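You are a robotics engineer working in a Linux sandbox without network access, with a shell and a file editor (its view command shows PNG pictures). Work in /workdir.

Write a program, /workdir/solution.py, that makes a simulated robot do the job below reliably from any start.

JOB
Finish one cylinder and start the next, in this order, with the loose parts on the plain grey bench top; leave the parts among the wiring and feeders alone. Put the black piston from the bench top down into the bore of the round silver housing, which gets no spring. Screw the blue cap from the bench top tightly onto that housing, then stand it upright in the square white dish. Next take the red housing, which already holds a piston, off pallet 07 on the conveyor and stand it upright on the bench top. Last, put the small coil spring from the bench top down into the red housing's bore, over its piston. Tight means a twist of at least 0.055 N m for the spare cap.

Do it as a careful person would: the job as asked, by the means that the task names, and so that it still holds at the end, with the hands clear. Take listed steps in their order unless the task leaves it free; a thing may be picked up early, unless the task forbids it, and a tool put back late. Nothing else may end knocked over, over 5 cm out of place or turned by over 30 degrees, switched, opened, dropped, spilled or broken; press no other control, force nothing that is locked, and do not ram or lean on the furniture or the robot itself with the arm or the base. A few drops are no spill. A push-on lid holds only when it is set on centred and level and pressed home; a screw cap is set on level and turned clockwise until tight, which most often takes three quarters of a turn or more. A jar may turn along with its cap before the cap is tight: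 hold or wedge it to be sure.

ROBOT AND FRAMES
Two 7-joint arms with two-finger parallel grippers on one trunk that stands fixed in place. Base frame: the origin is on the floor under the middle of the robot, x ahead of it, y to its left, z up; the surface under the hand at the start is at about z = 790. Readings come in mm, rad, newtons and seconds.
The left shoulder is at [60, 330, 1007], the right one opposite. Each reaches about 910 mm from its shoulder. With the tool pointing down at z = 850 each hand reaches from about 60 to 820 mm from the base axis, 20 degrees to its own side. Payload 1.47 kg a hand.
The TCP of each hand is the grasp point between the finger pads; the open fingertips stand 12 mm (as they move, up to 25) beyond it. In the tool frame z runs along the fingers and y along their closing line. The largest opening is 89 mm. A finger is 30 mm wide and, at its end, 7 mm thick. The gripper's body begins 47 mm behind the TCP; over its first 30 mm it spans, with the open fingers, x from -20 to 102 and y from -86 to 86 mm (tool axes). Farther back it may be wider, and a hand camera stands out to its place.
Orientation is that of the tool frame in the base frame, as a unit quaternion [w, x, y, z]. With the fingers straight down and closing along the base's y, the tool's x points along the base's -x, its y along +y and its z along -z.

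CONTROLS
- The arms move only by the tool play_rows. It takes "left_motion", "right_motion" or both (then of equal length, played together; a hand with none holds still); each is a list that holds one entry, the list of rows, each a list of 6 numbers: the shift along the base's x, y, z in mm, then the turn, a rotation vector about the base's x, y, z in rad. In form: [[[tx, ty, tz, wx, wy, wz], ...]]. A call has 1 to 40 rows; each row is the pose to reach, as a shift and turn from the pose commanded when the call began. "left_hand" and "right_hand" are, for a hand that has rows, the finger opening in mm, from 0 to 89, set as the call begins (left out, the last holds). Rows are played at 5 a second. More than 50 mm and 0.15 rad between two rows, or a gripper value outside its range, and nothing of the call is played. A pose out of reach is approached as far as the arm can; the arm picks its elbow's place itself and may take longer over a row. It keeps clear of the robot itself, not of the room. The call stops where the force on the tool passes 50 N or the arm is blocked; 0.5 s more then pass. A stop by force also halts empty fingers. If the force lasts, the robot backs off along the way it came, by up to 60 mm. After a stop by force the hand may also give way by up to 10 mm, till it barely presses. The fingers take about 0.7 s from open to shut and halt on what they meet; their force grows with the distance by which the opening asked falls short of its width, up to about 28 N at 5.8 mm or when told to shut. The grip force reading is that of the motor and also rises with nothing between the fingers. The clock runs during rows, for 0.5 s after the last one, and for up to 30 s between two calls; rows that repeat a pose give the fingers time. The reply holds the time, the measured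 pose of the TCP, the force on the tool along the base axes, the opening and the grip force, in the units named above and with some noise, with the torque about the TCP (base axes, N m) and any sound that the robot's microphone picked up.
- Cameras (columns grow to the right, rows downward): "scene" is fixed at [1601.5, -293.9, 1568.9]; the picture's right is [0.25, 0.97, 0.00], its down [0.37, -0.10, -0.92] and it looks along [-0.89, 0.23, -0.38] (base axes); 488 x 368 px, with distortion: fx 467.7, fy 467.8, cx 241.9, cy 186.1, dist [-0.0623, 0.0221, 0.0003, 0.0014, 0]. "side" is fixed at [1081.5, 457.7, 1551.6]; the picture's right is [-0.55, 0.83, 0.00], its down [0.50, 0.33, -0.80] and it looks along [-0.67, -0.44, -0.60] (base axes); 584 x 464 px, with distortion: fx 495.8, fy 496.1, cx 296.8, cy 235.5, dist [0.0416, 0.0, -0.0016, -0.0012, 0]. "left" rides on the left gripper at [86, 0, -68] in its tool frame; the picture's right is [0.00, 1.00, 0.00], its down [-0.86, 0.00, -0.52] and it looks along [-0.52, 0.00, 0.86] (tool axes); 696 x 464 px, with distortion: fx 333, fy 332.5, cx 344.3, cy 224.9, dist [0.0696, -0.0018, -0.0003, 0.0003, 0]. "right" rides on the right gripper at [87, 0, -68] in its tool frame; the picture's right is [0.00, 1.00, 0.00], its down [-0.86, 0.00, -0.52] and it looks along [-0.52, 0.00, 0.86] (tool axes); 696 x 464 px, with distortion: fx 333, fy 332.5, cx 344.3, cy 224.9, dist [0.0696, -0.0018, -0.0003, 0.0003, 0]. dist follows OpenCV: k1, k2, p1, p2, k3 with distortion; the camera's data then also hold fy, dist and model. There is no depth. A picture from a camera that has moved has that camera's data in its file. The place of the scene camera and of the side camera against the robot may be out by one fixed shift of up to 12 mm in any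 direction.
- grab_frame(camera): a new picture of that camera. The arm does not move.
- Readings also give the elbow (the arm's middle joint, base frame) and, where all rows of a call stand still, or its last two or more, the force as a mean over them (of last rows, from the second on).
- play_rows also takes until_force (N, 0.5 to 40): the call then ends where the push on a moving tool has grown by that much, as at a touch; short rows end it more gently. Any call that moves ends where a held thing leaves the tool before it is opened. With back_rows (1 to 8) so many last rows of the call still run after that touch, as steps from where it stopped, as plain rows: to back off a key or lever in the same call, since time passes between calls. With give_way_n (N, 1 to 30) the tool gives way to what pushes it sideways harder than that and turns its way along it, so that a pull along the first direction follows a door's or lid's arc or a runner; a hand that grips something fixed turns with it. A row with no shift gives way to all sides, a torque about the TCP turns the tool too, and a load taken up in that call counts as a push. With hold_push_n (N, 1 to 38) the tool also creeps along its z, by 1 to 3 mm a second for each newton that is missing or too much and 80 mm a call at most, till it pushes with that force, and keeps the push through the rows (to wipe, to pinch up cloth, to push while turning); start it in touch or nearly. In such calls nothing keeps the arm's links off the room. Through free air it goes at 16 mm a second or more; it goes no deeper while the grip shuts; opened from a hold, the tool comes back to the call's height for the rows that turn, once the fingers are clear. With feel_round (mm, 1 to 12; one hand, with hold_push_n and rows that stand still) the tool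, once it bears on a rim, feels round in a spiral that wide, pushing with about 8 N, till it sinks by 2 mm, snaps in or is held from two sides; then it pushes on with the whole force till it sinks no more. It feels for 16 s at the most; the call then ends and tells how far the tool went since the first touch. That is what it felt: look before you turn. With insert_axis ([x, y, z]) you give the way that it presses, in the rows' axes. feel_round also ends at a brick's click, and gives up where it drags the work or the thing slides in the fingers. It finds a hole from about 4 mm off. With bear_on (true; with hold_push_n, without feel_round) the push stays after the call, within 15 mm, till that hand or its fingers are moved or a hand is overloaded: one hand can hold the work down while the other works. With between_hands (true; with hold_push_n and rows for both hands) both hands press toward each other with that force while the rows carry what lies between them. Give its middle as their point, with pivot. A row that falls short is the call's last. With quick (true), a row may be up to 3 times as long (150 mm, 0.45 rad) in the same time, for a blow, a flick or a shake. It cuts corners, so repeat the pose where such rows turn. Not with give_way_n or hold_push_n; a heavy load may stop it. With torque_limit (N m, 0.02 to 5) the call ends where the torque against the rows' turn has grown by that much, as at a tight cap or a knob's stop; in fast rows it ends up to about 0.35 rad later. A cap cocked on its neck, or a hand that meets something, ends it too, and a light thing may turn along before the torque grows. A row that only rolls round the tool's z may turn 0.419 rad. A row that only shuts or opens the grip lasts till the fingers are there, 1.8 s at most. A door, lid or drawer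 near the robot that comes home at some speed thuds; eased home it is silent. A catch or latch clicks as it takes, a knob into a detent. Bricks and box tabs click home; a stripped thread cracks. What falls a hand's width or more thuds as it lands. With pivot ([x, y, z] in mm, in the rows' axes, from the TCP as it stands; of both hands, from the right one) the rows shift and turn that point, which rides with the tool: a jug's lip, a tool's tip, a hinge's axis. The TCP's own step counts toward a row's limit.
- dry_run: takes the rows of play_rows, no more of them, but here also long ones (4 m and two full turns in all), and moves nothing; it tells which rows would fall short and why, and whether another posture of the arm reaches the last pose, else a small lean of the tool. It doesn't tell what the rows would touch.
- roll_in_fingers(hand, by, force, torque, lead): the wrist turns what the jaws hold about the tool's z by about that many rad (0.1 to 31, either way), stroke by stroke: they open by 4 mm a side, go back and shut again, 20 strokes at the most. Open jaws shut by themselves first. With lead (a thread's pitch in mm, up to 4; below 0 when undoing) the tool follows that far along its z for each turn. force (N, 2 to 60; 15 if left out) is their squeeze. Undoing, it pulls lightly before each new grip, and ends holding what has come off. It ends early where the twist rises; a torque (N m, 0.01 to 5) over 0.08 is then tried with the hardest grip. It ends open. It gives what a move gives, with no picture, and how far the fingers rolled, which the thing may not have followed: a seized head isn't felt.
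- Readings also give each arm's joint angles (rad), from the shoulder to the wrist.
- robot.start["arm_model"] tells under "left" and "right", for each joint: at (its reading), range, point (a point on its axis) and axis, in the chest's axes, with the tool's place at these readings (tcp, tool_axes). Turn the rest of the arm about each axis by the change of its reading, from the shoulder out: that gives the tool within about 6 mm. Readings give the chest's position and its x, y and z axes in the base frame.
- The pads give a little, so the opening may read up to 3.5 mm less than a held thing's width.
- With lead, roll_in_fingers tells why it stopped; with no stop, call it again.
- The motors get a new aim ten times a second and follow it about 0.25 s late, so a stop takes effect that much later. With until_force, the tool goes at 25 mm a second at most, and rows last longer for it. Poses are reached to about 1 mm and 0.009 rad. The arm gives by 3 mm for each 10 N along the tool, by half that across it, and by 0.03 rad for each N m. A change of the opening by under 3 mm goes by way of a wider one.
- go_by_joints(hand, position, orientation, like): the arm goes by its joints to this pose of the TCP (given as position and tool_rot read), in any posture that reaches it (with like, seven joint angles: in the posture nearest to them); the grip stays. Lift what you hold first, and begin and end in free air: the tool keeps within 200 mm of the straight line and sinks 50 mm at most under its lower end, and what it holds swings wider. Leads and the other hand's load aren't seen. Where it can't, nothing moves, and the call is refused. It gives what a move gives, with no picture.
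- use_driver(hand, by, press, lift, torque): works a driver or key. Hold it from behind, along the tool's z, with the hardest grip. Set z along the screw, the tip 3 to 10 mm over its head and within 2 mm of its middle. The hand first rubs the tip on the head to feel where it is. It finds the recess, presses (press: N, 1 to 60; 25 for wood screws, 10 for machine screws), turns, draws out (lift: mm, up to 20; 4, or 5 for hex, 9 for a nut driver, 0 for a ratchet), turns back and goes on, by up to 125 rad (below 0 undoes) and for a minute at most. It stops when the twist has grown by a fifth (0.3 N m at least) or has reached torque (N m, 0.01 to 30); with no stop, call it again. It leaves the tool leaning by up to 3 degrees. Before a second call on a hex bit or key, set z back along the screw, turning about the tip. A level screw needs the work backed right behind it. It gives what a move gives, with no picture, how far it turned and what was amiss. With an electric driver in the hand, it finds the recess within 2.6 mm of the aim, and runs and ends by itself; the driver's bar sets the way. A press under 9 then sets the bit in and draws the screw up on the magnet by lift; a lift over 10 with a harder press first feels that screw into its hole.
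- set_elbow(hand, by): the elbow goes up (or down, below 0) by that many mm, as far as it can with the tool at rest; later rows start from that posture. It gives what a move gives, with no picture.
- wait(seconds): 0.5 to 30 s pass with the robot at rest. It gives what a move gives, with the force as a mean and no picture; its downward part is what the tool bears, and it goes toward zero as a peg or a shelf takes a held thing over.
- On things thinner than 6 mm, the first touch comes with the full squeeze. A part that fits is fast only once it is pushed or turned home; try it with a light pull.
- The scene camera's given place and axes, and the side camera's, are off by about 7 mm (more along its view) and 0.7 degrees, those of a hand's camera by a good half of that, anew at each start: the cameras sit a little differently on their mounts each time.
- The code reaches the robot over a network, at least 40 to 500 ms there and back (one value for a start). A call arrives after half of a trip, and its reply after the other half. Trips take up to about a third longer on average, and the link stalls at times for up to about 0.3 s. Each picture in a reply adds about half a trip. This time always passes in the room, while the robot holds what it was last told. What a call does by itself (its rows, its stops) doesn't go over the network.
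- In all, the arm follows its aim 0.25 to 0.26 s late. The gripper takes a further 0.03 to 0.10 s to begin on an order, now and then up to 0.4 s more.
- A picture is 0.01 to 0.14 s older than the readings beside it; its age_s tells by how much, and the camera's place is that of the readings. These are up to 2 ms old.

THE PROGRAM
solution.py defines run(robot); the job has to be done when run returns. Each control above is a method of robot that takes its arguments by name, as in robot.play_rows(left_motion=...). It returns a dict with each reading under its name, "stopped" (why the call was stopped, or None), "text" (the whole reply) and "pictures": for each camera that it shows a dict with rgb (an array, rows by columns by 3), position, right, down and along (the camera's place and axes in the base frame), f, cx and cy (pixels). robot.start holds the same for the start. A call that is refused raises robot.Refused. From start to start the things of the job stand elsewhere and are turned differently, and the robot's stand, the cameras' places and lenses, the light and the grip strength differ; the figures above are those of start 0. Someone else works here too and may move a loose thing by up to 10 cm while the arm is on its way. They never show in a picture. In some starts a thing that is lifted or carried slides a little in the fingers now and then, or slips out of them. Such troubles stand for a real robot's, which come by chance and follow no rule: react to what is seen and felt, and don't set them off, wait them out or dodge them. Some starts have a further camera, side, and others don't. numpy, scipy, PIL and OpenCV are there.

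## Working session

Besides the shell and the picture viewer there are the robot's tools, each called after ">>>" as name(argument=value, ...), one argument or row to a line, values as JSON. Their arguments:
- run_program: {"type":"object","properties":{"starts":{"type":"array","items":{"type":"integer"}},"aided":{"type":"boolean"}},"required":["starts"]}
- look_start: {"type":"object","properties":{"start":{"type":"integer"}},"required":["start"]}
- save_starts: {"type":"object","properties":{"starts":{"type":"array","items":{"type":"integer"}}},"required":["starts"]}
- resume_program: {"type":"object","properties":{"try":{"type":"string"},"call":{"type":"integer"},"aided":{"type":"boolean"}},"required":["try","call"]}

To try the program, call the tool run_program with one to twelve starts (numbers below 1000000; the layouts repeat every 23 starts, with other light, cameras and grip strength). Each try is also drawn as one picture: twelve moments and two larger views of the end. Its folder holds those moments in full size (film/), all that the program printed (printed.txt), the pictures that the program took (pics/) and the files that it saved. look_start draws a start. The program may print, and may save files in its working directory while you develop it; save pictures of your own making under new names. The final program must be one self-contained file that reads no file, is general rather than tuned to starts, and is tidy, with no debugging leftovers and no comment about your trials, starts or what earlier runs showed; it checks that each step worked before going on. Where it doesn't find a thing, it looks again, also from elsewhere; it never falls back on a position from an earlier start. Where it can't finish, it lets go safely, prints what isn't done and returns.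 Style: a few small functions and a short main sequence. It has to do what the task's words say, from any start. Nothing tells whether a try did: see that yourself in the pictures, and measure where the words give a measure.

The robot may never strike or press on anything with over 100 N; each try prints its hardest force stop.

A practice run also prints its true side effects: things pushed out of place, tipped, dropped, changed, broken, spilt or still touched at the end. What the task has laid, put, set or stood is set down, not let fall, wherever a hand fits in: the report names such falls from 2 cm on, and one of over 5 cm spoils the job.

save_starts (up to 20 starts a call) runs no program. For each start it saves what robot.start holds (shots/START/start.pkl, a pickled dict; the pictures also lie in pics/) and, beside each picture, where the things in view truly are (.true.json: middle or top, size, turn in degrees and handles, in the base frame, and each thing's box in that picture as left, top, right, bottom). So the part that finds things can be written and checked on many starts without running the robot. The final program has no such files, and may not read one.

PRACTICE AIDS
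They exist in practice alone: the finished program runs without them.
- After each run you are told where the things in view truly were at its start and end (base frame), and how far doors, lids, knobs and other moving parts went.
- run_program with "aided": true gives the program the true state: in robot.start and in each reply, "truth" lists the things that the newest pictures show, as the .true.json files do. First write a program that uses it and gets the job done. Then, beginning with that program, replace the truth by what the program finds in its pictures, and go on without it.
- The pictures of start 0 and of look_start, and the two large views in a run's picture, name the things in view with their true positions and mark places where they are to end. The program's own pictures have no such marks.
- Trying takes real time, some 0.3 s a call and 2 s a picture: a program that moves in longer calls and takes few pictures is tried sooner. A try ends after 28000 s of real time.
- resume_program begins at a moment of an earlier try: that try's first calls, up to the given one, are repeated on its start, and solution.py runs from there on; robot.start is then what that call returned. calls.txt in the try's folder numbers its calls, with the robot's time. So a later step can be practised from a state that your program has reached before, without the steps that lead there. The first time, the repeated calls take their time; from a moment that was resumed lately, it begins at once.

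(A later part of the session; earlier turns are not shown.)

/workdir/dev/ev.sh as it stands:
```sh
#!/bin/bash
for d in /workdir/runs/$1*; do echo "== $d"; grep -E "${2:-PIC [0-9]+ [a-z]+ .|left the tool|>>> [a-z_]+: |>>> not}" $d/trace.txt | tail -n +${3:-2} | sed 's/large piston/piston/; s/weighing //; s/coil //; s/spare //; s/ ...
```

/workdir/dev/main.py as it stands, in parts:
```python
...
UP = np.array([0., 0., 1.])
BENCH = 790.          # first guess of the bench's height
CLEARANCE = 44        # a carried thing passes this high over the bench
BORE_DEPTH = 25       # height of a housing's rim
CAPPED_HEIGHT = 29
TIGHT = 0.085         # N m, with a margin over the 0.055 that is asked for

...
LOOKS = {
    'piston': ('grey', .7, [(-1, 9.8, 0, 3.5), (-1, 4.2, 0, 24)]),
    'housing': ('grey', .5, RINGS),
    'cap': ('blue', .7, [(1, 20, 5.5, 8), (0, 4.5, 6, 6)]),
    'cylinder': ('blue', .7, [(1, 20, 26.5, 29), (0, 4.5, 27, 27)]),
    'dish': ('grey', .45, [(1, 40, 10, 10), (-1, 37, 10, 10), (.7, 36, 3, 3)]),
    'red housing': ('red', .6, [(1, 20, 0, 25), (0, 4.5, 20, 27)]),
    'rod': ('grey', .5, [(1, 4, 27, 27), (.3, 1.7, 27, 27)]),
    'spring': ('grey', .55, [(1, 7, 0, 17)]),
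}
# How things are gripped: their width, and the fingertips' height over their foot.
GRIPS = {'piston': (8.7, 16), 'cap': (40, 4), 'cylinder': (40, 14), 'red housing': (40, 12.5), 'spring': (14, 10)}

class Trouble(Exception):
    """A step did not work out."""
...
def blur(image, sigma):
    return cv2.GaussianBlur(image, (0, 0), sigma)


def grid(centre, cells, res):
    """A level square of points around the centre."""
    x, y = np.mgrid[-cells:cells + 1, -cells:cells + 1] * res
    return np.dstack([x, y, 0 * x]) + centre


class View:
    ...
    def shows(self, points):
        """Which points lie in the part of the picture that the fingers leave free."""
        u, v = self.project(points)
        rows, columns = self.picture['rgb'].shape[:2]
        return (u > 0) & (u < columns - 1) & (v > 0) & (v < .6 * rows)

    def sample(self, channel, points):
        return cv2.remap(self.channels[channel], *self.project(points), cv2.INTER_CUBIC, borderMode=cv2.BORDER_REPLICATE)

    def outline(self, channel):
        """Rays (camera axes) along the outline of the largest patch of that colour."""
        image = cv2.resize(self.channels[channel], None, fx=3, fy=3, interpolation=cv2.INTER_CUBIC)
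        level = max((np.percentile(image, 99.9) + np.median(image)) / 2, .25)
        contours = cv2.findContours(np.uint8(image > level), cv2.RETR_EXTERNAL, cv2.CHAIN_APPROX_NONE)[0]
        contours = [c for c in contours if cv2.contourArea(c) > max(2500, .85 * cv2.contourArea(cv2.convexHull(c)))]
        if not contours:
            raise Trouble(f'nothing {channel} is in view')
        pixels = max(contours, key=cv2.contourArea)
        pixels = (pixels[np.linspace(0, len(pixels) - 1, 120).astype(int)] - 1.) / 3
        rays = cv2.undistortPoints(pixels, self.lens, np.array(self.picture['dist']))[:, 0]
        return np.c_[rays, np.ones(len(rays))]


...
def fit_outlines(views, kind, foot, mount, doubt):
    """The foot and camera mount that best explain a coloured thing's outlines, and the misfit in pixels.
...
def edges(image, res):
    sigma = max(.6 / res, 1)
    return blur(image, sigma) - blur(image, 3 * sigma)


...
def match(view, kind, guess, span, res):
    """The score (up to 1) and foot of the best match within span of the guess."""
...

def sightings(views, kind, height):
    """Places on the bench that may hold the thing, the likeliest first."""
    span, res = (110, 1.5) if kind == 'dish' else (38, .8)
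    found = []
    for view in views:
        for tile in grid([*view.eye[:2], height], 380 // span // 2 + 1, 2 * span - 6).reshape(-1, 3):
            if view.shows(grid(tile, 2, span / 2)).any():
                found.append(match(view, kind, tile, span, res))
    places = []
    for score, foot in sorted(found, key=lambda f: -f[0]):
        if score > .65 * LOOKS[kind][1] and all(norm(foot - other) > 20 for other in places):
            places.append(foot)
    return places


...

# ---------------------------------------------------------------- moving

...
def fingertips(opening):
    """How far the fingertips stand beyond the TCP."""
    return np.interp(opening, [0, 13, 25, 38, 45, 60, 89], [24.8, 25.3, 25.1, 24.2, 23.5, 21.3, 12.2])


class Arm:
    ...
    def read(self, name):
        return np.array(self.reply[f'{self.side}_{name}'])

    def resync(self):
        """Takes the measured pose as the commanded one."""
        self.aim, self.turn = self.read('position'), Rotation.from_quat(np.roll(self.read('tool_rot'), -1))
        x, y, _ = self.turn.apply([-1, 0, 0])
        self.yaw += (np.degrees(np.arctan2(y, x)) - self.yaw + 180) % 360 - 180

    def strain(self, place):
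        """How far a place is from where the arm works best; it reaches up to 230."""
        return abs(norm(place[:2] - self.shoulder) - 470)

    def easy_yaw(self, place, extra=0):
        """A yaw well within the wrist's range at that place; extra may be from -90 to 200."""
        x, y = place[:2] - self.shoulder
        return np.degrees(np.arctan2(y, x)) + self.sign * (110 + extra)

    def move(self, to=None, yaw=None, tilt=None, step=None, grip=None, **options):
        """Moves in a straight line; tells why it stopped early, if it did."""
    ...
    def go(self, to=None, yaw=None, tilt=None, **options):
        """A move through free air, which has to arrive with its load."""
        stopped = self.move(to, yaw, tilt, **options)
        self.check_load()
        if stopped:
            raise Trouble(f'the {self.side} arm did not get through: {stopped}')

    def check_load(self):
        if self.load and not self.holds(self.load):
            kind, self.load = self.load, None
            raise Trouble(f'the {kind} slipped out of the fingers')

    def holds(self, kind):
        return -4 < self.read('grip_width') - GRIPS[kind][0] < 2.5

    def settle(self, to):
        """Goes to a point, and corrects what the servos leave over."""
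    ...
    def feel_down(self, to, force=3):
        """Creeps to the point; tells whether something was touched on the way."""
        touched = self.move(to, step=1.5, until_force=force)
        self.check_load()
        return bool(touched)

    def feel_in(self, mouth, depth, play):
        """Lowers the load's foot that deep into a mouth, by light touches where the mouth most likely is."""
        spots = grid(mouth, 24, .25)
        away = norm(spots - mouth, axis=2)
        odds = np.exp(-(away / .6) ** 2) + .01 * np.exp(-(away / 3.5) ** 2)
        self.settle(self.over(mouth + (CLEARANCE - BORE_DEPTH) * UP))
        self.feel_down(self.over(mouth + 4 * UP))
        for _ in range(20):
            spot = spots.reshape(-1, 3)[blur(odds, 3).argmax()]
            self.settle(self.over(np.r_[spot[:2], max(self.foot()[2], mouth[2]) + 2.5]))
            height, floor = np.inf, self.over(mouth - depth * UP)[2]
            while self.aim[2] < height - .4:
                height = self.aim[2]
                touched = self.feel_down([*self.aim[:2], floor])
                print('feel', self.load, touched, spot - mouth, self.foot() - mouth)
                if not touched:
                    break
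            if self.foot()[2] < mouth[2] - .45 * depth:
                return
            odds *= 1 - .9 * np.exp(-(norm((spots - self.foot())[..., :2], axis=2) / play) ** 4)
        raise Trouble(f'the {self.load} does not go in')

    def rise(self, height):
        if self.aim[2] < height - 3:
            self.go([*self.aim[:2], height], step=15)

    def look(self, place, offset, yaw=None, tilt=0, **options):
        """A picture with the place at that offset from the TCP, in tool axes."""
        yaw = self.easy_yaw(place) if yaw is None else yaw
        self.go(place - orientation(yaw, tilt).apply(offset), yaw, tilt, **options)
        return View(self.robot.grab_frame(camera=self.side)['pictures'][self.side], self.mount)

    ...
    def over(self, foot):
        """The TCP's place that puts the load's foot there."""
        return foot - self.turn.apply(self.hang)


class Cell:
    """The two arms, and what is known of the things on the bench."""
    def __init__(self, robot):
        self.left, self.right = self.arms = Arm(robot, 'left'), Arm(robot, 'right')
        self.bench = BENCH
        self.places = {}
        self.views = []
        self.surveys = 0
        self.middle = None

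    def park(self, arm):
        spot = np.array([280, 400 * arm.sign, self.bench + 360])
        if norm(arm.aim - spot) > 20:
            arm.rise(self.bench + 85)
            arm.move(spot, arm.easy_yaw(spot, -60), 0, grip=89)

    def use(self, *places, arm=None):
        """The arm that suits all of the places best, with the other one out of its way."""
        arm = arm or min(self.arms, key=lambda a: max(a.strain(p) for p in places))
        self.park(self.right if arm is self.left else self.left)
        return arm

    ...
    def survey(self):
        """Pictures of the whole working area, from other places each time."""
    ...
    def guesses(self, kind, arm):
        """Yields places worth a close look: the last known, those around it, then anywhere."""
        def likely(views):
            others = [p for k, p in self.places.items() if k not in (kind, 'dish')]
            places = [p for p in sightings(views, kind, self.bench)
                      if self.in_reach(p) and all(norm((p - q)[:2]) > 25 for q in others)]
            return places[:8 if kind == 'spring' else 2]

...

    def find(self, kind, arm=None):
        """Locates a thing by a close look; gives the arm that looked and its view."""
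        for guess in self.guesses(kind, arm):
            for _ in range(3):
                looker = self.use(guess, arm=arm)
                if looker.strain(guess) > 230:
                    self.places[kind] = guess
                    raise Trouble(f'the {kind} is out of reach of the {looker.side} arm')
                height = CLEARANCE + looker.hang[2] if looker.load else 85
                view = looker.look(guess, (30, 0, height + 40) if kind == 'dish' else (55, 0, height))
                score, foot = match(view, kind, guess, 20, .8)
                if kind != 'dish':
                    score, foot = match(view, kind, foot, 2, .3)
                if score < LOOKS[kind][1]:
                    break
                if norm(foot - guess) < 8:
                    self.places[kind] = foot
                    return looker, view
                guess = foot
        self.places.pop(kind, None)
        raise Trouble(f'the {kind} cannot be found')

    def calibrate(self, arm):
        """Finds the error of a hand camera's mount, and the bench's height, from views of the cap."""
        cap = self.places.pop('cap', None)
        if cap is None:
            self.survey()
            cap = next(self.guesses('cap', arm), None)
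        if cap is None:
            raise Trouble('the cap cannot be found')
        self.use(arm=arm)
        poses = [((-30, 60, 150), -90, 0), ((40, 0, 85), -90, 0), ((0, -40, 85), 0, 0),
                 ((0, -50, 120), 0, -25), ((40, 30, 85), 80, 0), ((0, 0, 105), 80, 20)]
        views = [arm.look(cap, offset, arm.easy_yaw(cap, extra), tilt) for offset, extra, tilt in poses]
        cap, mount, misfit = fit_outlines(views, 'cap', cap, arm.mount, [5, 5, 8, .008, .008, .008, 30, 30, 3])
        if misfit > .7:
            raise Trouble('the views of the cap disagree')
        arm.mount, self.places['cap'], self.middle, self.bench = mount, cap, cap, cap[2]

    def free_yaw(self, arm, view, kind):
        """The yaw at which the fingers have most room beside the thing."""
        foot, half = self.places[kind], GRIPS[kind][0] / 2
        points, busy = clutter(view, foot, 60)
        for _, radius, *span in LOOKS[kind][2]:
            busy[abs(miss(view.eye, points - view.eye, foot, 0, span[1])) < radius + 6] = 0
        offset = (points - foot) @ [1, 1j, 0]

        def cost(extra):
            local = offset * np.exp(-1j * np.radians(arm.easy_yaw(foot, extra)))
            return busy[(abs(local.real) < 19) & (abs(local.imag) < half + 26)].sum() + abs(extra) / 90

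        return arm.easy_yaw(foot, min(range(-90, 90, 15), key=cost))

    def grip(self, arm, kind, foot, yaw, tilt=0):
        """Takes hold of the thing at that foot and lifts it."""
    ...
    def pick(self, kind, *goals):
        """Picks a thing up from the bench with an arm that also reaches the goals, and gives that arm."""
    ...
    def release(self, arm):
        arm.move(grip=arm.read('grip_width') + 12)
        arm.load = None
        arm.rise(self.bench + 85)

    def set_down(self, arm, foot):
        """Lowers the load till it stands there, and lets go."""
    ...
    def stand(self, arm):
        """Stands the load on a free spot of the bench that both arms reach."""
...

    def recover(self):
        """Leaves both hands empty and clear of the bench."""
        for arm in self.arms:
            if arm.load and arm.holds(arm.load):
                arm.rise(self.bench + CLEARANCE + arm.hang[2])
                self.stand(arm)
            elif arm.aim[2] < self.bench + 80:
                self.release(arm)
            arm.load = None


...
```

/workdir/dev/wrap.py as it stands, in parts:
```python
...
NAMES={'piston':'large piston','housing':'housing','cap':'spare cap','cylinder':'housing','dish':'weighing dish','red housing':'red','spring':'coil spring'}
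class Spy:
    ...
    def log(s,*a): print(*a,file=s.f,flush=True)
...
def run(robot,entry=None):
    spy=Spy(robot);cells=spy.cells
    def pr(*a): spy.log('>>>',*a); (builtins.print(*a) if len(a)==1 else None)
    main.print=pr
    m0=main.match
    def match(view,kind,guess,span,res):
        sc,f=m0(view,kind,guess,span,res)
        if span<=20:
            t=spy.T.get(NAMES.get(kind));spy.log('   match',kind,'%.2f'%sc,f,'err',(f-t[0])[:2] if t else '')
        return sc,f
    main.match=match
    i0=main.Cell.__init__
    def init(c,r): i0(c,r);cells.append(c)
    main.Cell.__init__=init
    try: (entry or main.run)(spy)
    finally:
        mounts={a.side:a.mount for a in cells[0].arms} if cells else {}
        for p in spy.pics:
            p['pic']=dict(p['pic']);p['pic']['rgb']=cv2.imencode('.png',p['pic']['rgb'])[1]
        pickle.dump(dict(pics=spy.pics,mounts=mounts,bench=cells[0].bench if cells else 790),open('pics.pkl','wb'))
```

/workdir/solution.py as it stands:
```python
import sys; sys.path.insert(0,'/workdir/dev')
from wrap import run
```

```bash
cd /workdir; cp dev/main.py dev/main_v1.py; python - <<'E'
s=open('dev/main.py').read()
def rep(a,b,n=1):
    global s
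    assert s.count(a)>=1,a
    s=s.replace(a,b)
def between(a,b,new):
    global s
    i=s.index(a);j=s.index(b,i) if b else len(s)
    s=s[:i]+new+s[j:]

rep("""BENCH = 790.          # first guess of the bench's height
""","""BENCH = 790.          # first guess of the bench's height
MIDDLE = (410, 0)     # both arms reach well around here
""")
rep("CAPPED_HEIGHT = 29\n","CAP_HEIGHT = 8\nCAPPED_HEIGHT = 29\nROD_TOP = 27          # of a piston in its housing\n")
rep("TIGHT = 0.085 ","TIGHT = 0.09  ")
rep("'dish': ('grey', .45,","'dish': ('grey', .55,")
rep("'spring': ('grey', .55,","'spring': ('grey', .6,")
rep("'cap': (40, 4),","'cap': (40, 4.5),")
rep("""    def outline(self, channel):""","""    def ring(self, channel, centre, radius):
        turns = np.linspace(0, 2 * np.pi, 48, endpoint=False)
        return self.sample(channel, centre + radius * np.dstack([np.cos(turns), np.sin(turns), 0 * turns]))

    def outline(self, channel):""")
between("def sightings(","# ---------------------------------------------------------------- moving",'''def identify(view, kind, guess):
    """The foot of the thing in a close view, or None. A thing that was carried may have landed on another."""
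    found = []
    for lift in range(0, 26 if kind in GRIPS else 1, 5):
        score, foot = match(view, kind, guess + lift * UP, 20, .8)
        if kind != 'dish':
            score, foot = match(view, kind, foot, 2, .3)
        found.append((score - .07 * (lift > 0), foot))
    score, foot = max(found, key=lambda f: f[0])
    print('identify', kind, round(score, 2), foot - guess * UP)
    is_piston = kind == 'spring' and match(view, 'rod', foot - 3 * UP, 3, .25)[0] > .52
    return foot if score > LOOKS[kind][1] and not is_piston else None


def clutter(view, centre, span):
    """Points on the bench around the centre, and how much there is to see at each."""
    points = grid(centre + 4 * UP, span, 1.)
    return points, np.maximum(abs(edges(view.sample('grey', points), 1)) - .006, 0)


def on_plain_bench(view, kind, foot):
    points, busy = clutter(view, foot, 90)
    gap = norm(points - foot, axis=2) - 1.4 * LOOKS[kind][2][0][1]
    return np.mean(blur(busy, 3)[(gap > 8) & (gap < 32) & view.shows(points)] > .002) < .6


def sightings(views, kind, height):
    """Places on the bench that may hold the thing, the likeliest first."""
    span, res = (110, 1.5) if kind == 'dish' else (38, .8)
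    found = []
    for view in views:
        for tile in grid([*view.eye[:2], height], 380 // span // 2 + 1, 2 * span - 6).reshape(-1, 3):
            if view.shows(grid(tile, 2, span / 2)).any():
                score, foot = match(view, kind, tile, span, res)
                if score > .6 * LOOKS[kind][1] and on_plain_bench(view, kind, foot):
                    found.append((score, foot))
    places = []
    for _, foot in sorted(found, key=lambda f: -f[0]):
        if all(norm(foot - other) > 20 for other in places):
            places.append(foot)
    return places


''')
rep("""        stopped = self.move(to, yaw, tilt, **options)
        self.check_load()
        if stopped:
""","""        stopped = self.move(to, yaw, tilt, **options)
        self.check_load()
        if stopped and 'left the tool' in stopped:      # also said of a thing that the fingers only rested on
            stopped = self.move(to, yaw, tilt, **options)
        if stopped:
""")
between("    def feel_in(","    def rise(",'''    def touch_top(self, top, yaw):
        """Sets the fingertips on a cap whose top should be there; gives its true height."""
        tcp = top + fingertips(20) * UP
        self.go([*tcp[:2], self.aim[2]], yaw, 0, grip=20)
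        self.settle(tcp + 10 * UP)
        if not self.feel_down(tcp - 5 * UP):
            raise Trouble('the cap is not where it was')
        return self.read('position')[2] - fingertips(20)

    def gauge_load(self, rim):
        """Touches the load on a rim, off its middle, to learn how low it hangs."""
        spot = rim + self.turn.apply([0, 5, 0])
        self.settle(self.over(spot + 12 * UP))
        if not self.feel_down(self.over(spot - 6 * UP)):
            raise Trouble('the housing is not where it was')
        print('gauge', self.foot() - rim)
        self.hang = self.hang + self.turn.inv().apply((rim[2] - self.foot()[2]) * UP)

    def sink(self, height):
        """Lowers the load's foot toward that height for as long as it yields."""
        last = np.inf
        while self.aim[2] < last - .4:
            last = self.aim[2]
            if not self.feel_down([*self.aim[:2], self.over(height * UP)[2]]):
                break

    def feel_in(self, mouth, depth, play):
        """Lowers the load's foot that deep into a mouth, by light touches where the mouth most likely is."""
        spots = grid(mouth, 24, .25)
        away = norm(spots - mouth, axis=2)
        odds = np.exp(-(away / .6) ** 2) + .01 * np.exp(-(away / 3.5) ** 2)
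        if self.foot()[2] > mouth[2] + 10:
            self.settle(self.over(mouth + 14 * UP))
            self.feel_down(self.over(mouth + 4 * UP))
        for _ in range(20):
            spot = spots.reshape(-1, 3)[blur(odds, 3).argmax()]
            self.settle(self.over(np.r_[spot[:2], max(self.foot()[2], mouth[2]) + 2.5]))
            self.sink(mouth[2] - depth)
            print('feel', self.load, spot - mouth, self.foot() - mouth)
            if self.foot()[2] < mouth[2] - .45 * depth:
                return
            odds *= 1 - .9 * np.exp(-(norm((spots - self.foot())[..., :2], axis=2) / play) ** 4)
        raise Trouble(f'the {self.load} does not go in')

''')
rep("""        self.surveys = 0
        self.middle = None
""","""        self.surveys = 0
        self.twist = 0

    @property
    def middle(self):
        return np.array([*MIDDLE, self.bench])
""")
rep("return places[:8 if kind == 'spring' else 2]","return places[:10 if kind == 'spring' else 3]")
between("    def find(","    def free_yaw(",'''    def find(self, kind, arm=None):
        """Locates a thing by a close look; gives the arm that looked and its view."""
        for guess in self.guesses(kind, arm):
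            for _ in range(3):
                guess = np.r_[guess[:2], self.bench]
                looker = self.use(guess, arm=arm)
                if looker.strain(guess) > 230:
                    self.places[kind] = guess
                    raise Trouble(f'the {kind} is out of reach of the {looker.side} arm')
                height = CLEARANCE + looker.hang[2] if looker.load else 85
                view = looker.look(guess, (30, 0, height + 40) if kind == 'dish' else (55, 0, height))
                foot = identify(view, kind, guess)
                if foot is None:
                    break
                if norm((foot - guess)[:2]) < 8:
                    self.places[kind] = foot
                    return looker, view
                guess = foot
        raise Trouble(f'the {kind} cannot be found')

    def calibrate(self, arm):
        """Finds the error of a hand camera's mount, and the bench's height, by looking at the cap and touching it."""
        cap = self.places.pop('cap', None)
        if cap is None:
            self.survey()
            cap = next(self.guesses('cap', arm), None)
        if cap is None:
            raise Trouble('the cap cannot be found')
        self.use(arm=arm)
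        poses = [((-30, 60, 150), -90, 0), ((40, 0, 85), -90, 0), ((0, -40, 85), 0, 0),
                 ((0, -50, 120), 0, -25), ((40, 30, 85), 80, 0), ((0, 0, 105), 80, 20)]
        views = [arm.look(cap, offset, arm.easy_yaw(cap, extra), tilt, grip=89) for offset, extra, tilt in poses]
        doubt = [5, 5, 8, .008, .008, .008, 30, 30]
        cap, _, misfit = fit_outlines(views, 'cap', cap, arm.mount, doubt + [3])
        if misfit > .7:
            raise Trouble('the views of the cap disagree')
        cap[2] = arm.touch_top(cap + CAP_HEIGHT * UP, arm.easy_yaw(cap, 40)) - CAP_HEIGHT
        self.places['cap'], arm.mount, _ = fit_outlines(views, 'cap', cap, arm.mount, doubt + [.001])
        self.bench = cap[2]
        arm.rise(self.bench + 85)

''')
between("    def recover(self):",None,'''    def empty_hands(self):
        """Leaves both hands empty and clear of the bench."""
        for arm in self.arms:
            if arm.load and arm.holds(arm.load):
                arm.rise(self.bench + CLEARANCE + arm.hang[2])
                self.stand(arm)
            elif arm.aim[2] < self.bench + 80:
                self.release(arm)
            arm.load = None


# ---------------------------------------------------------------- the steps and their checks

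def get_ready(cell):
    for arm in cell.arms:
        if not arm.mount.any():
            cell.calibrate(arm)


def is_ready(cell):
    return all(arm.mount.any() for arm in cell.arms)


def insert_piston(cell):
    arm = cell.pick('piston', cell.places['housing'])
    cell.find('housing', arm)
    arm.feel_in(cell.places['housing'] + BORE_DEPTH * UP, 13.5, .7)
    cell.release(arm)


def piston_is_in(cell):
    """The rod shows black in the middle of the bore, and nothing covers the bore's bright edge."""
    _, view = cell.find('housing')
    rod = view.ring('grey', cell.places['housing'] + ROD_TOP * UP, 3)
    edge = view.ring('grey', cell.places['housing'] + BORE_DEPTH * UP, 11.2)
    print('piston in', np.median(rod) / np.median(edge), np.percentile(edge, 10) / np.median(edge))
    return np.median(rod) < .28 * np.median(edge) < .5 * np.percentile(edge, 10)


def screw_cap_on(cell):
    arm = cell.pick('cap', cell.places['housing'])
    cell.find('housing', arm)
    rim = cell.places['housing'] + BORE_DEPTH * UP
    arm.gauge_load(rim)
    arm.feel_in(rim, 5, 1.2)
    arm.move(yaw=arm.yaw - 90, hold_push_n=6)
    arm.resync()
    sunk = rim[2] - arm.foot()[2]
    print('turned', sunk)
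    cell.release(arm)
    if sunk > 2.5:
        cell.places['cylinder'] = cell.places.pop('housing')


def cap_is_on(cell):
    return 'cylinder' in cell.places


def tighten_cap(cell):
    """Presses the cylinder onto the bench, so that it holds, and turns the cap under the fingertips."""
    arm, _ = cell.find('cylinder')
    top = np.r_[cell.places['cylinder'][:2], cell.bench + CAPPED_HEIGHT]
    print('top', arm.touch_top(top, arm.easy_yaw(top, arm.sign * 80)) - top[2])
    for _ in range(3):
        arm.move(hold_push_n=30)
    twists = [0, 0]
    while len(twists) < 5 or min(twists[-2:]) < TIGHT and len(twists) < 8:
        arm.move(yaw=arm.yaw - 30, hold_push_n=30)
        twists.append(arm.read('wrist_torque')[2])
    print('twist', twists[2:], arm.read('position') - top - fingertips(20) * UP)
    cell.twist = min(twists[-2:])
    arm.resync()
    arm.go(arm.aim + 20 * UP, step=4)
    arm.rise(cell.bench + 85)


def cap_is_tight(cell):
    return cell.twist >= TIGHT


def fill_dish(cell):
    arm = cell.pick('cylinder', cell.places['dish'])
    cell.find('dish', arm)
    cell.set_down(arm, cell.places['dish'] + 3 * UP)


def dish_is_filled(cell):
    cell.find('cylinder')
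    cell.find('dish')
    return norm((cell.places['cylinder'] - cell.places['dish'])[:2]) < 14


def fetch_red_housing(cell):
    arm = cell.use(arm=cell.left)
    arm.rise(cell.bench + 200)
    arm.go([420, 100, cell.bench + 360], grip=89)
    views = [arm.look(np.array([x, y, cell.bench + 360]), (0, 0, 0), yaw, 15) for x, y, yaw in ((520, 170, 40), (480, 330, 10))]
    foot = views[1].eye + views[1].axes @ views[1].outline('red').mean(0) * 350
    doubt = [1e-6] * 6 + [300] * 3
    foot, _, misfit = fit_outlines(views, 'red housing', foot, arm.mount, doubt)
    yaw = arm.easy_yaw(foot, 65)
    arm.go(yaw=yaw, tilt=-25)
    views.append(arm.look(foot, (15, 0, 100), yaw, -25))
    foot, _, misfit = fit_outlines(views, 'red housing', foot, arm.mount, doubt)
    cell.grip(arm, 'red housing', foot, yaw, -25)
    arm.go([*(cell.middle[:2] + [0, 100]), arm.aim[2]])
    cell.stand(arm)


def red_housing_stands(cell):
    return 'red housing' in cell.places and bool(cell.find('red housing'))


def insert_spring(cell):
    arm = cell.pick('spring', cell.places['red housing'])
    _, view = cell.find('red housing', arm)
    housing = cell.places['red housing']
    rod = match(view, 'rod', housing, 4, .25)[1]
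    arm.feel_in(housing + .8 * (rod - housing) + ROD_TOP * UP, 9.5, 1.2)
    cell.release(arm)


def spring_is_in(cell):
    """The coils hide the bore's red wall all round the rod."""
    _, view = cell.find('red housing')
    housing = cell.places['red housing']
    score, rod = match(view, 'rod', housing, 4, .25)
    coils, edge = view.ring('red', rod + 23 * UP, 6), view.ring('red', housing + BORE_DEPTH * UP, 11.2)
    print('spring in', score, np.percentile(coils, 80) / np.median(edge))
    return score > LOOKS['rod'][1] and np.percentile(coils, 80) < .25 * np.median(edge)


STEPS = [(get_ready, is_ready), (insert_piston, piston_is_in), (screw_cap_on, cap_is_on), (tighten_cap, cap_is_tight),
         (fill_dish, dish_is_filled), (fetch_red_housing, red_housing_stands), (insert_spring, spring_is_in)]


def achieve(cell, step, is_done):
    """Repeats a step till its check holds; tells whether that came about."""
    for tries_left in range(5, -1, -1):
        try:
            cell.empty_hands()
            if is_done(cell):
                return True
            if tries_left:
                step(cell)
        except (Trouble, cell.robot.Refused) as trouble:
            print(f'{step.__name__}: {trouble}')
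    return False


def run(robot):
    cell = Cell(robot)
    for number, (step, is_done) in enumerate(STEPS):
        if not achieve(cell, step, is_done):
            print('Not done: ' + ', '.join(step.__name__ for step, _ in STEPS[number:]))
            break
    for arm in cell.arms:
        cell.park(arm)
''')
rep("""        self.left, self.right = self.arms = Arm""","""        self.robot = robot
        self.left, self.right = self.arms = Arm""")
open('dev/main.py','w').write(s)
s=open('dev/wrap.py').read()
between("    m0=main.match","    i0=main.Cell","""    m0=main.identify
    def identify(view,kind,guess):
        f=m0(view,kind,guess)
        t=spy.T.get(NAMES.get(kind))
        if f is not None: spy.log('   match',kind,'0.99',f,'err',(f-t[0])[:2] if t else '')
        return f
    main.identify=identify
""")
open('dev/wrap.py','w').write(s)
E
```

```text
(no output)
```

>>> run_program(
  starts=[6,14,15,16],
  aided=true,
)

```text
start 6: the program ran to its end; ended at 570 s after 291 calls; force stops 0; side effects: none; picture: runs/024_start6/film.png
truly, at the start (base frame, mm): large piston middle [397.0, -269.0, 802.0], turned 46.0 degrees; housing silver top [478.0, 199.0, 793.0], turned 11.0 degrees; large-bore housing middle [478.0, 199.0, 802.0], turned -68.0 degrees; weighing dish top [448.0, -142.0, 793.0], turned -84.0 degrees; large-bore housing middle [742.0, 363.0, 973.0], turned -100.0 degrees; assembly bench top top [430.0, -400.0, 790.0], turned -90.0 degrees; coil spring middle [572.0, 117.0, 798.0], turned -125.0 degrees; housing red top [742.0, 363.0, 964.0], turned -90.0 degrees; near limit switch middle [600.0, 398.0, 939.0], slid to -0.0 (shut 0.0, open 4.0); spare cap middle [400.0, -20.0, 794.0], turned -90.0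 degrees; weighing dish middle [448.0, -142.0, 795.0], turned -84.0 degrees
truly, at the end (base frame, mm): large piston middle [447.0, -143.0, 808.0], turned -21.0 degrees; housing silver top [448.0, -142.0, 796.0], turned -67.0 degrees; large-bore housing middle [448.0, -142.0, 805.0], turned -145.0 degrees; weighing dish top [448.0, -142.0, 793.0], turned -84.0 degrees; large-bore housing middle [416.0, -8.0, 802.0], turned -147.0 degrees; assembly bench top top [430.0, -400.0, 790.0], turned -90.0 degrees; coil spring middle [416.0, -7.0, 805.0], turned -147.0 degrees; housing red top [416.0, -8.0, 793.0], turned -137.0 degrees; near limit switch middle [600.0, 398.0, 939.0], slid to -0.0 (shut 0.0, open 4.0); small piston middle [460.0, -236.0, 802.0], turned -90.0 degrees
truly, parts that move: near limit switch slides from 0 (shut) to 4 (open) mm: -0 at the start, -0 to -0 on the way, -0 at the end; spring slide slides from 0 (shut) to 80 (open) mm: 0 at the start, 0 to 0 on the way, 0 at the end; gauge plunger slides from 0 (shut) to 55 (open) mm: -0 at the start, -0 to -0 on the way, -0 at the end; conveyor clamp knob turns from 0 (shut) to 180 (open) degrees: 0 at the start, 0 to 0 on the way, 0 at the end; clamp link slides from -5 (shut) to 5 (open) mm: 0 at the start, 0 to 0 on the way, 0 at the end; plate clamp knob turns from 0 (shut) to 180 (open) degrees: 0 at the start, 0 to 0 on the way, 0 at the end
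insert_piston: the piston slipped out of the fingers
fill_dish: the cylinder slipped out of the fingers

start 14: the program ran to its end; ended at 432 s after 221 calls; force stops 0; side effects: none; picture: runs/024_start14/film.png
truly, at the start (base frame, mm): large piston middle [447.0, -91.0, 802.0], turned -69.0 degrees; housing silver top [383.0, 182.0, 793.0], turned 96.0 degrees; large-bore housing middle [383.0, 182.0, 802.0], turned 18.0 degrees; weighing dish top [370.0, -300.0, 793.0], turned 111.0 degrees; large-bore housing middle [742.0, 313.0, 973.0], turned -100.0 degrees; assembly bench top top [430.0, -450.0, 790.0], turned -90.0 degrees; coil spring middle [473.0, 151.0, 798.0], turned 137.0 degrees; housing red top [742.0, 313.0, 964.0], turned -90.0 degrees
truly, at the end (base frame, mm): large piston middle [370.0, -301.0, 808.0], turned 22.0 degrees; housing silver top [370.0, -301.0, 796.0], turned 101.0 degrees; large-bore housing middle [370.0, -301.0, 805.0], turned 23.0 degrees; weighing dish top [370.0, -300.0, 793.0], turned 111.0 degrees; large-bore housing middle [418.0, -9.0, 802.0], turned -142.0 degrees; assembly bench top top [430.0, -450.0, 790.0], turned -90.0 degrees; coil spring middle [419.0, -9.0, 805.0], turned 168.0 degrees; housing red top [418.0, -9.0, 793.0], turned -132.0 degrees; spare cap middle [370.0, -301.0, 818.0], turned -131.0 degrees; weighing dish middle [370.0, -300.0, 795.0], turned 111.0 degrees; small piston middle [460.0, -244.0, 802.0], turned -90.0 degrees
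truly, parts that move: gauge plunger slides from 0 (shut) to 55 (open) mm: -0 at the start, -0 to -0 on the way, -0 at the end; spring slide slides from 0 (shut) to 80 (open) mm: 0 at the start, 0 to 0 on the way, 0 at the end; conveyor clamp knob turns from 0 (shut) to 180 (open) degrees: 0 at the start, 0 to 0 on the way, 0 at the end; clamp link slides from -5 (shut) to 5 (open) mm: 0 at the start, 0 to 0 on the way, 0 at the end; plate clamp knob turns from 0 (shut) to 180 (open) degrees: 0 at the start, 0 to 0 on the way, 0 at the end; near limit switch slides from 0 (shut) to 4 (open) mm: -0 at the start, -0 to -0 on the way, -0 at the end

start 15: the program ran to its end; ended at 366 s after 230 calls; force stops 0; side effects: none; picture: runs/024_start15/film.png
truly, at the start (base frame, mm): large piston middle [564.0, -21.0, 802.0], turned -35.0 degrees; housing silver top [329.0, -72.0, 793.0], turned -161.0 degrees; large-bore housing middle [329.0, -72.0, 802.0], turned 121.0 degrees; weighing dish top [472.0, -138.0, 793.0], turned 90.0 degrees; large-bore housing middle [742.0, 313.0, 973.0], turned -100.0 degrees; assembly bench top top [430.0, -450.0, 790.0], turned -90.0 degrees; coil spring middle [592.0, 39.0, 798.0], turned 84.0 degrees; housing red top [742.0, 313.0, 964.0], turned -90.0 degrees
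truly, at the end (base frame, mm): large piston middle [472.0, -140.0, 808.0], turned -127.0 degrees; housing silver top [472.0, -140.0, 796.0], turned 106.0 degrees; large-bore housing middle [472.0, -140.0, 805.0], turned 28.0 degrees; weighing dish top [472.0, -138.0, 793.0], turned 90.0 degrees; large-bore housing middle [417.0, -3.0, 802.0], turned -142.0 degrees; assembly bench top top [430.0, -450.0, 790.0], turned -90.0 degrees; coil spring middle [416.0, -5.0, 805.0], turned 34.0 degrees; housing red top [417.0, -3.0, 793.0], turned -132.0 degrees; near limit switch middle [600.0, 348.0, 939.0], slid to -0.0 (shut 0.0, open 4.0); small piston middle [460.0, -212.0, 802.0], turned -90.0 degrees
truly, parts that move: near limit switch slides from 0 (shut) to 4 (open) mm: -0 at the start, -0 to -0 on the way, -0 at the end; gauge plunger slides from 0 (shut) to 55 (open) mm: -0 at the start, -0 to -0 on the way, -0 at the end; spring slide slides from 0 (shut) to 80 (open) mm: 0 at the start, 0 to 0 on the way, 0 at the end; conveyor clamp knob turns from 0 (shut) to 180 (open) degrees: 0 at the start, 0 to 0 on the way, 0 at the end; clamp link slides from -5 (shut) to 5 (open) mm: 0 at the start, 0 to 0 on the way, 0 at the end; plate clamp knob turns from 0 (shut) to 180 (open) degrees: 0 at the start, 0 to 0 on the way, 0 at the end

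start 16: the program ran to its end; ended at 345 s after 213 calls; force stops 0; side effects: none; picture: runs/024_start16/film.png
truly, at the start (base frame, mm): large piston middle [470.0, 3.0, 802.0], turned -113.0 degrees; housing silver top [259.0, 90.0, 793.0], turned -76.0 degrees; large-bore housing middle [259.0, 90.0, 802.0], turned -154.0 degrees; weighing dish top [523.0, -165.0, 793.0], turned 81.0 degrees; large-bore housing middle [742.0, 413.0, 973.0], turned -100.0 degrees; assembly bench top top [430.0, -350.0, 790.0], turned -90.0 degrees; coil spring middle [416.0, 188.0, 798.0], turned 14.0 degrees; housing red top [742.0, 413.0, 964.0], turned -90.0 degrees; small piston middle [460.0, -38.0, 802.0], turned -90.0 degrees; spare cap middle [400.0, 30.0, 794.0], turned -90.0 degrees; weighing dish middle [523.0, -165.0, 795.0], turned 81.0 degrees
truly, at the end (base frame, mm): large piston middle [523.0, -165.0, 808.0], turned 36.0 degrees; housing silver top [523.0, -165.0, 796.0], turned 44.0 degrees; large-bore housing middle [523.0, -165.0, 805.0], turned -34.0 degrees; weighing dish top [523.0, -165.0, 793.0], turned 81.0 degrees; large-bore housing middle [362.0, -53.0, 802.0], turned -146.0 degrees; assembly bench top top [430.0, -350.0, 790.0], turned -90.0 degrees; coil spring middle [362.0, -52.0, 805.0], turned -22.0 degrees; housing red top [362.0, -53.0, 793.0], turned -136.0 degrees
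truly, parts that move: gauge plunger slides from 0 (shut) to 55 (open) mm: -0 at the start, -0 to -0 on the way, -0 at the end; spring slide slides from 0 (shut) to 80 (open) mm: 0 at the start, 0 to 0 on the way, 0 at the end; conveyor clamp knob turns from 0 (shut) to 180 (open) degrees: 0 at the start, 0 to 0 on the way, 0 at the end; clamp link slides from -5 (shut) to 5 (open) mm: 0 at the start, 0 to 0 on the way, 0 at the end; plate clamp knob turns from 0 (shut) to 180 (open) degrees: 0 at the start, 0 to 0 on the way, 0 at the end; near limit switch slides from 0 (shut) to 4 (open) mm: -0 at the start, -0 to -0 on the way, -0 at the end
fetch_red_housing: the red housing slipped out of the fingers
```

```bash
cd /workdir; cat > dev/st.sh <<'E'
#!/bin/bash
# one line of key numbers per run
for d in /workdir/runs/$1*; do python3 - $d <<'P'
import sys,re
L=open(sys.argv[1]+'/trace.txt').read().split('\n')
def nums(l): return [float(x) for x in re.findall(r'-?\d+\.\d*(?:e-?\d+)?|-?\d+',l.replace('np.float64','').replace('np.float32',''))]
o=[sys.argv[1].split('/')[-1]];p=None
fits=[nums(l) for l in L if l.startswith('>>> fit')]
o.append('bench '+' '.join('%.1f'%f[8] for f in fits if len(f)>10 and f[8]<900)+' red '+' '.join('%.1f'%f[-1] for f in fits if len(f)>10 and f[8]>900))
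for l in L:
    if l.startswith('>>> feel'):
        k=l.split()[2];o.append((f'| {k} ' if k!=p else '')+'%.1f'%nums(l)[-1]);p=k
    elif l.startswith('>>> gauge'): o.append('| g %.1f'%nums(l)[-1]);p=None
    elif l.startswith('>>> turned'): o.append('sunk %.1f'%nums(l)[-1])
    elif l.startswith('>>> top'): o.append('top %.1f'%nums(l)[-1])
    elif l.startswith('>>> twist'): o.append('tw '+' '.join('%.2f'%x for x in nums(l)[:-3]))
    elif l.startswith('>>> piston in'): o.append('(%.2f %.2f)'%tuple(nums(l)))
    elif l.startswith('>>> spring in'): o.append('(%.2f %.2f)'%tuple(nums(l)))
print(' '.join(o))
P
done
E
chmod +x dev/st.sh; dev/st.sh 024; dev/ev.sh 024_start6;  dev/ev.sh 024_start16; grep -h 'identify' runs/024*/trace.txt | awk '{k=$3; s=($3=="red"?$5:$4); a[k]=a[k]" "s} END{for(k in a) print k,a[k]}'
```

```text
024_start14 bench 788.8 790.1 788.9 790.0 red 1.1 1.1 (0.60 0.93) | piston -14.0 (0.17 0.95) | g 0.0 | cap -2.4 sunk 4.9 top 0.8 tw 0.02 0.06 0.08 0.19 0.01 0.11 top 0.2 tw 0.15 0.18 0.16 (0.93 0.72) | spring -9.9 (0.80 0.04)
024_start15 bench 788.3 789.8 788.7 789.9 red 1.0 1.0 (0.62 0.97) | piston -1.5 -13.7 (0.17 0.96) | g -0.1 | cap -3.0 sunk 3.7 top 0.5 tw 0.14 0.13 0.16 (0.92 0.60) | spring -10.2 (0.71 -0.03)
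024_start16 bench 788.1 790.1 788.0 790.1 red 1.2 1.2 0.7 1.5 (0.70 0.94) | piston -13.4 (0.17 0.94) | g -0.3 | cap -0.4 -0.3 -0.2 -3.2 sunk 4.0 top 0.2 tw 0.22 0.12 0.16 (0.90 0.60) | spring -9.6 (0.84 -0.02)
024_start6 bench 788.8 790.1 788.6 790.0 red 1.0 1.1 (0.44 0.98) (0.44 0.96) | piston -12.3 (0.17 0.96) | g -0.1 | cap -3.4 sunk 3.9 top 0.1 tw 0.12 0.16 0.18 (0.92 0.65) | spring -0.2 -8.5 (0.87 -0.10)
== /workdir/runs/024_start6
68 130.0 r [470. 7.9 875.5] g 0.1 q7 -1.333 LEFT TOOL
>>> insert_piston: the piston slipped out of the fingers
71 PIC 21 left piston:[452 -52 802]t0
113 PIC 36 left piston:[474 254 845]t0
124 PIC 37 left piston:[479 200 805]t0
136 PIC 39 left cap:[476 255 838]t0
149 PIC 40 left cap:[479 200 815]t0
161 294.7 l [478.1 199.3 844.7] g 20.2 q7 -1.415 LEFT TOOL
>>> fill_dish: the cylinder slipped out of the fingers
182 PIC 44 right piston:[447 224 805]t0 housing:[447 224 802]t0 cap:[447 224 815]t0
207 PIC 51 left piston:[ 460 -118 889]t0 housing:[ 460 -118 886]t0 cap:[ 460 -118 899]t0
215 PIC 52 right piston:[ 447 -143 808]t0 housing:[ 448 -142 805]t0 cap:[ 448 -142 818]t0
240 PIC 57 left red:[365 53 939]t0
248 PIC 58 right red:[416 -8 802]t0
273 PIC 65 left spring:[438 42 841]t1
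290 PIC 66 right spring:[416 -7 805]t0
== /workdir/runs/024_start16
64 PIC 21 right piston:[297 50 846]t1
73 PIC 22 right piston:[260 90 805]t0
83 PIC 24 right cap:[297 52 839]t0
104 PIC 25 right cap:[261 92 815]t0
116 174.6 r [262.3 95.6 844.5] g 19.6 q7 -1.077 LEFT TOOL
120 PIC 26 right piston:[262 94 805]t0 housing:[263 94 802]t0
133 PIC 29 right piston:[ 522 -194 889]t0 housing:[ 522 -195 887]t0 cap:[ 522 -195 899]t0
140 PIC 30 right piston:[ 523 -165 808]t0 housing:[ 523 -165 805]t0 cap:[ 523 -165 818]t0
160 251.7 l [ 730.7 413.6 1044.9] g 0.1 q7 -0.162 LEFT TOOL
>>> fetch_red_housing: the red housing slipped out of the fingers
163 PIC 35 left red:[742 413 976]t6
180 PIC 38 left red:[363 52 934]t5
187 PIC 39 left red:[362 -53 802]t0
203 PIC 43 left spring:[391 -4 842]t0
212 PIC 44 left spring:[362 -52 805]t0
dish  0.74 0.77 0.76 0.76 0.76 0.76 0.7 0.78 0.75 0.74 0.76 0.77 0.79
cap  0.98 0.98 0.98 0.98
red  0.83 0.82 0.84 0.7 0.82 0.82 0.82 0.71 0.81 0.81 0.81 0.67 0.84 0.84 0.83 0.72
piston  0.96 0.95 0.95 0.95 0.94 0.95 0.95 0.95 0.05 0.96 0.95
cylinder  0.98 0.98 0.98 0.98 0.91 0.98 0.98 0.98 0.91 0.98 0.98 0.98 0.91 0.98 0.98 0.97 0.98 0.98 0.91
spring  0.61 0.56 0.82 0.81 0.59 0.61 0.54 0.6 0.85 0.74 0.77 0.63 0.65 0.86 0.83
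housing  0.77 0.77 0.77 0.76 0.76 0.76 0.75 0.74 0.77 0.77 0.76 0.75 0.76 0.76 0.76 0.76 0.74
```

```bash
cd /workdir; python - <<'E'
s=open('dev/main.py').read()
a="""    print('top', arm.touch_top(top, arm.easy_yaw(top, arm.sign * 80)) - top[2])
"""
assert a in s
s=s.replace(a,"""    arm.touch_top(top, arm.easy_yaw(top, arm.sign * 80))
    print('top', arm.read('position')[2] - fingertips(20) - top[2])
""")
a="range(0, 26 if kind in GRIPS else 1, 5)"
assert a in s
s=s.replace(a,"range(0, 1 if kind in ('housing', 'dish', 'spring') else 26, 5)")
open('dev/main.py','w').write(s)
E
cat > dev/build.sh <<'E'
#!/bin/bash
grep -v -E "^\s+print\('[a-z ]+'," /workdir/dev/main.py > /workdir/solution.py; python -m py_compile /workdir/solution.py; grep -n 'print(' /workdir/solution.py; wc -l /workdir/solution.py
E
cat > dev/dev.sh <<'E'
#!/bin/bash
printf "import sys; sys.path.insert(0,'/workdir/dev')\nfrom ${1:-wrap} import run\n" > /workdir/solution.py
E
chmod +x dev/*.sh; dev/build.sh
```

```text
700:            print(f'{step.__name__}: {trouble}')
708:            print('Not done: ' + ', '.join(step.__name__ for step, _ in STEPS[number:]))
711 /workdir/solution.py
```

>>> run_program(
  starts=[18],
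)

```text
start 18: the program ran to its end; ended at 546 s after 339 calls; force stops 0; side effects: none; picture: runs/025_start18/film.png
truly, at the start (base frame, mm): large piston middle [499.0, -48.0, 802.0], turned 10.0 degrees; housing silver top [384.0, -199.0, 793.0], turned 127.0 degrees; large-bore housing middle [384.0, -199.0, 802.0], turned 49.0 degrees; weighing dish top [595.0, 96.0, 793.0], turned 126.0 degrees; large-bore housing middle [792.0, 363.0, 973.0], turned -100.0 degrees; assembly bench top top [480.0, -400.0, 790.0], turned -90.0 degrees; coil spring middle [522.0, 1.0, 798.0], turned -118.0 degrees; housing red top [792.0, 363.0, 964.0], turned -90.0 degrees; spare cap middle [450.0, -20.0, 794.0], turned -90.0 degrees
truly, at the end (base frame, mm): large piston middle [597.0, 97.0, 808.0], turned 165.0 degrees; housing silver top [596.0, 97.0, 796.0], turned -77.0 degrees; large-bore housing middle [596.0, 97.0, 805.0], turned -155.0 degrees; weighing dish top [595.0, 96.0, 793.0], turned 126.0 degrees; large-bore housing middle [420.0, -8.0, 802.0], turned -147.0 degrees; assembly bench top top [480.0, -400.0, 790.0], turned -90.0 degrees; coil spring middle [419.0, -8.0, 805.0], turned -69.0 degrees; housing red top [420.0, -8.0, 793.0], turned -137.0 degrees
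truly, parts that move: gauge plunger slides from 0 (shut) to 55 (open) mm: -0 at the start, -0 to -0 on the way, -0 at the end; spring slide slides from 0 (shut) to 80 (open) mm: 0 at the start, 0 to 0 on the way, 0 at the end; conveyor clamp knob turns from 0 (shut) to 180 (open) degrees: 0 at the start, 0 to 0 on the way, 0 at the end; clamp link slides from -5 (shut) to 5 (open) mm: 0 at the start, 0 to 0 on the way, 0 at the end; plate clamp knob turns from 0 (shut) to 180 (open) degrees: 0 at the start, 0 to 0 on the way, 0 at the end; near limit switch slides from 0 (shut) to 4 (open) mm: -0 at the start, -0 to -0 on the way, -0 at the end
insert_piston: the piston slipped out of the fingers
screw_cap_on: the cap slipped out of the fingers
screw_cap_on: the cap slipped out of the fingers
screw_cap_on: the cap slipped out of the fingers
screw_cap_on: the cap slipped out of the fingers
```

```bash
cd /workdir; dev/dev.sh
```

```text
(no output)
```

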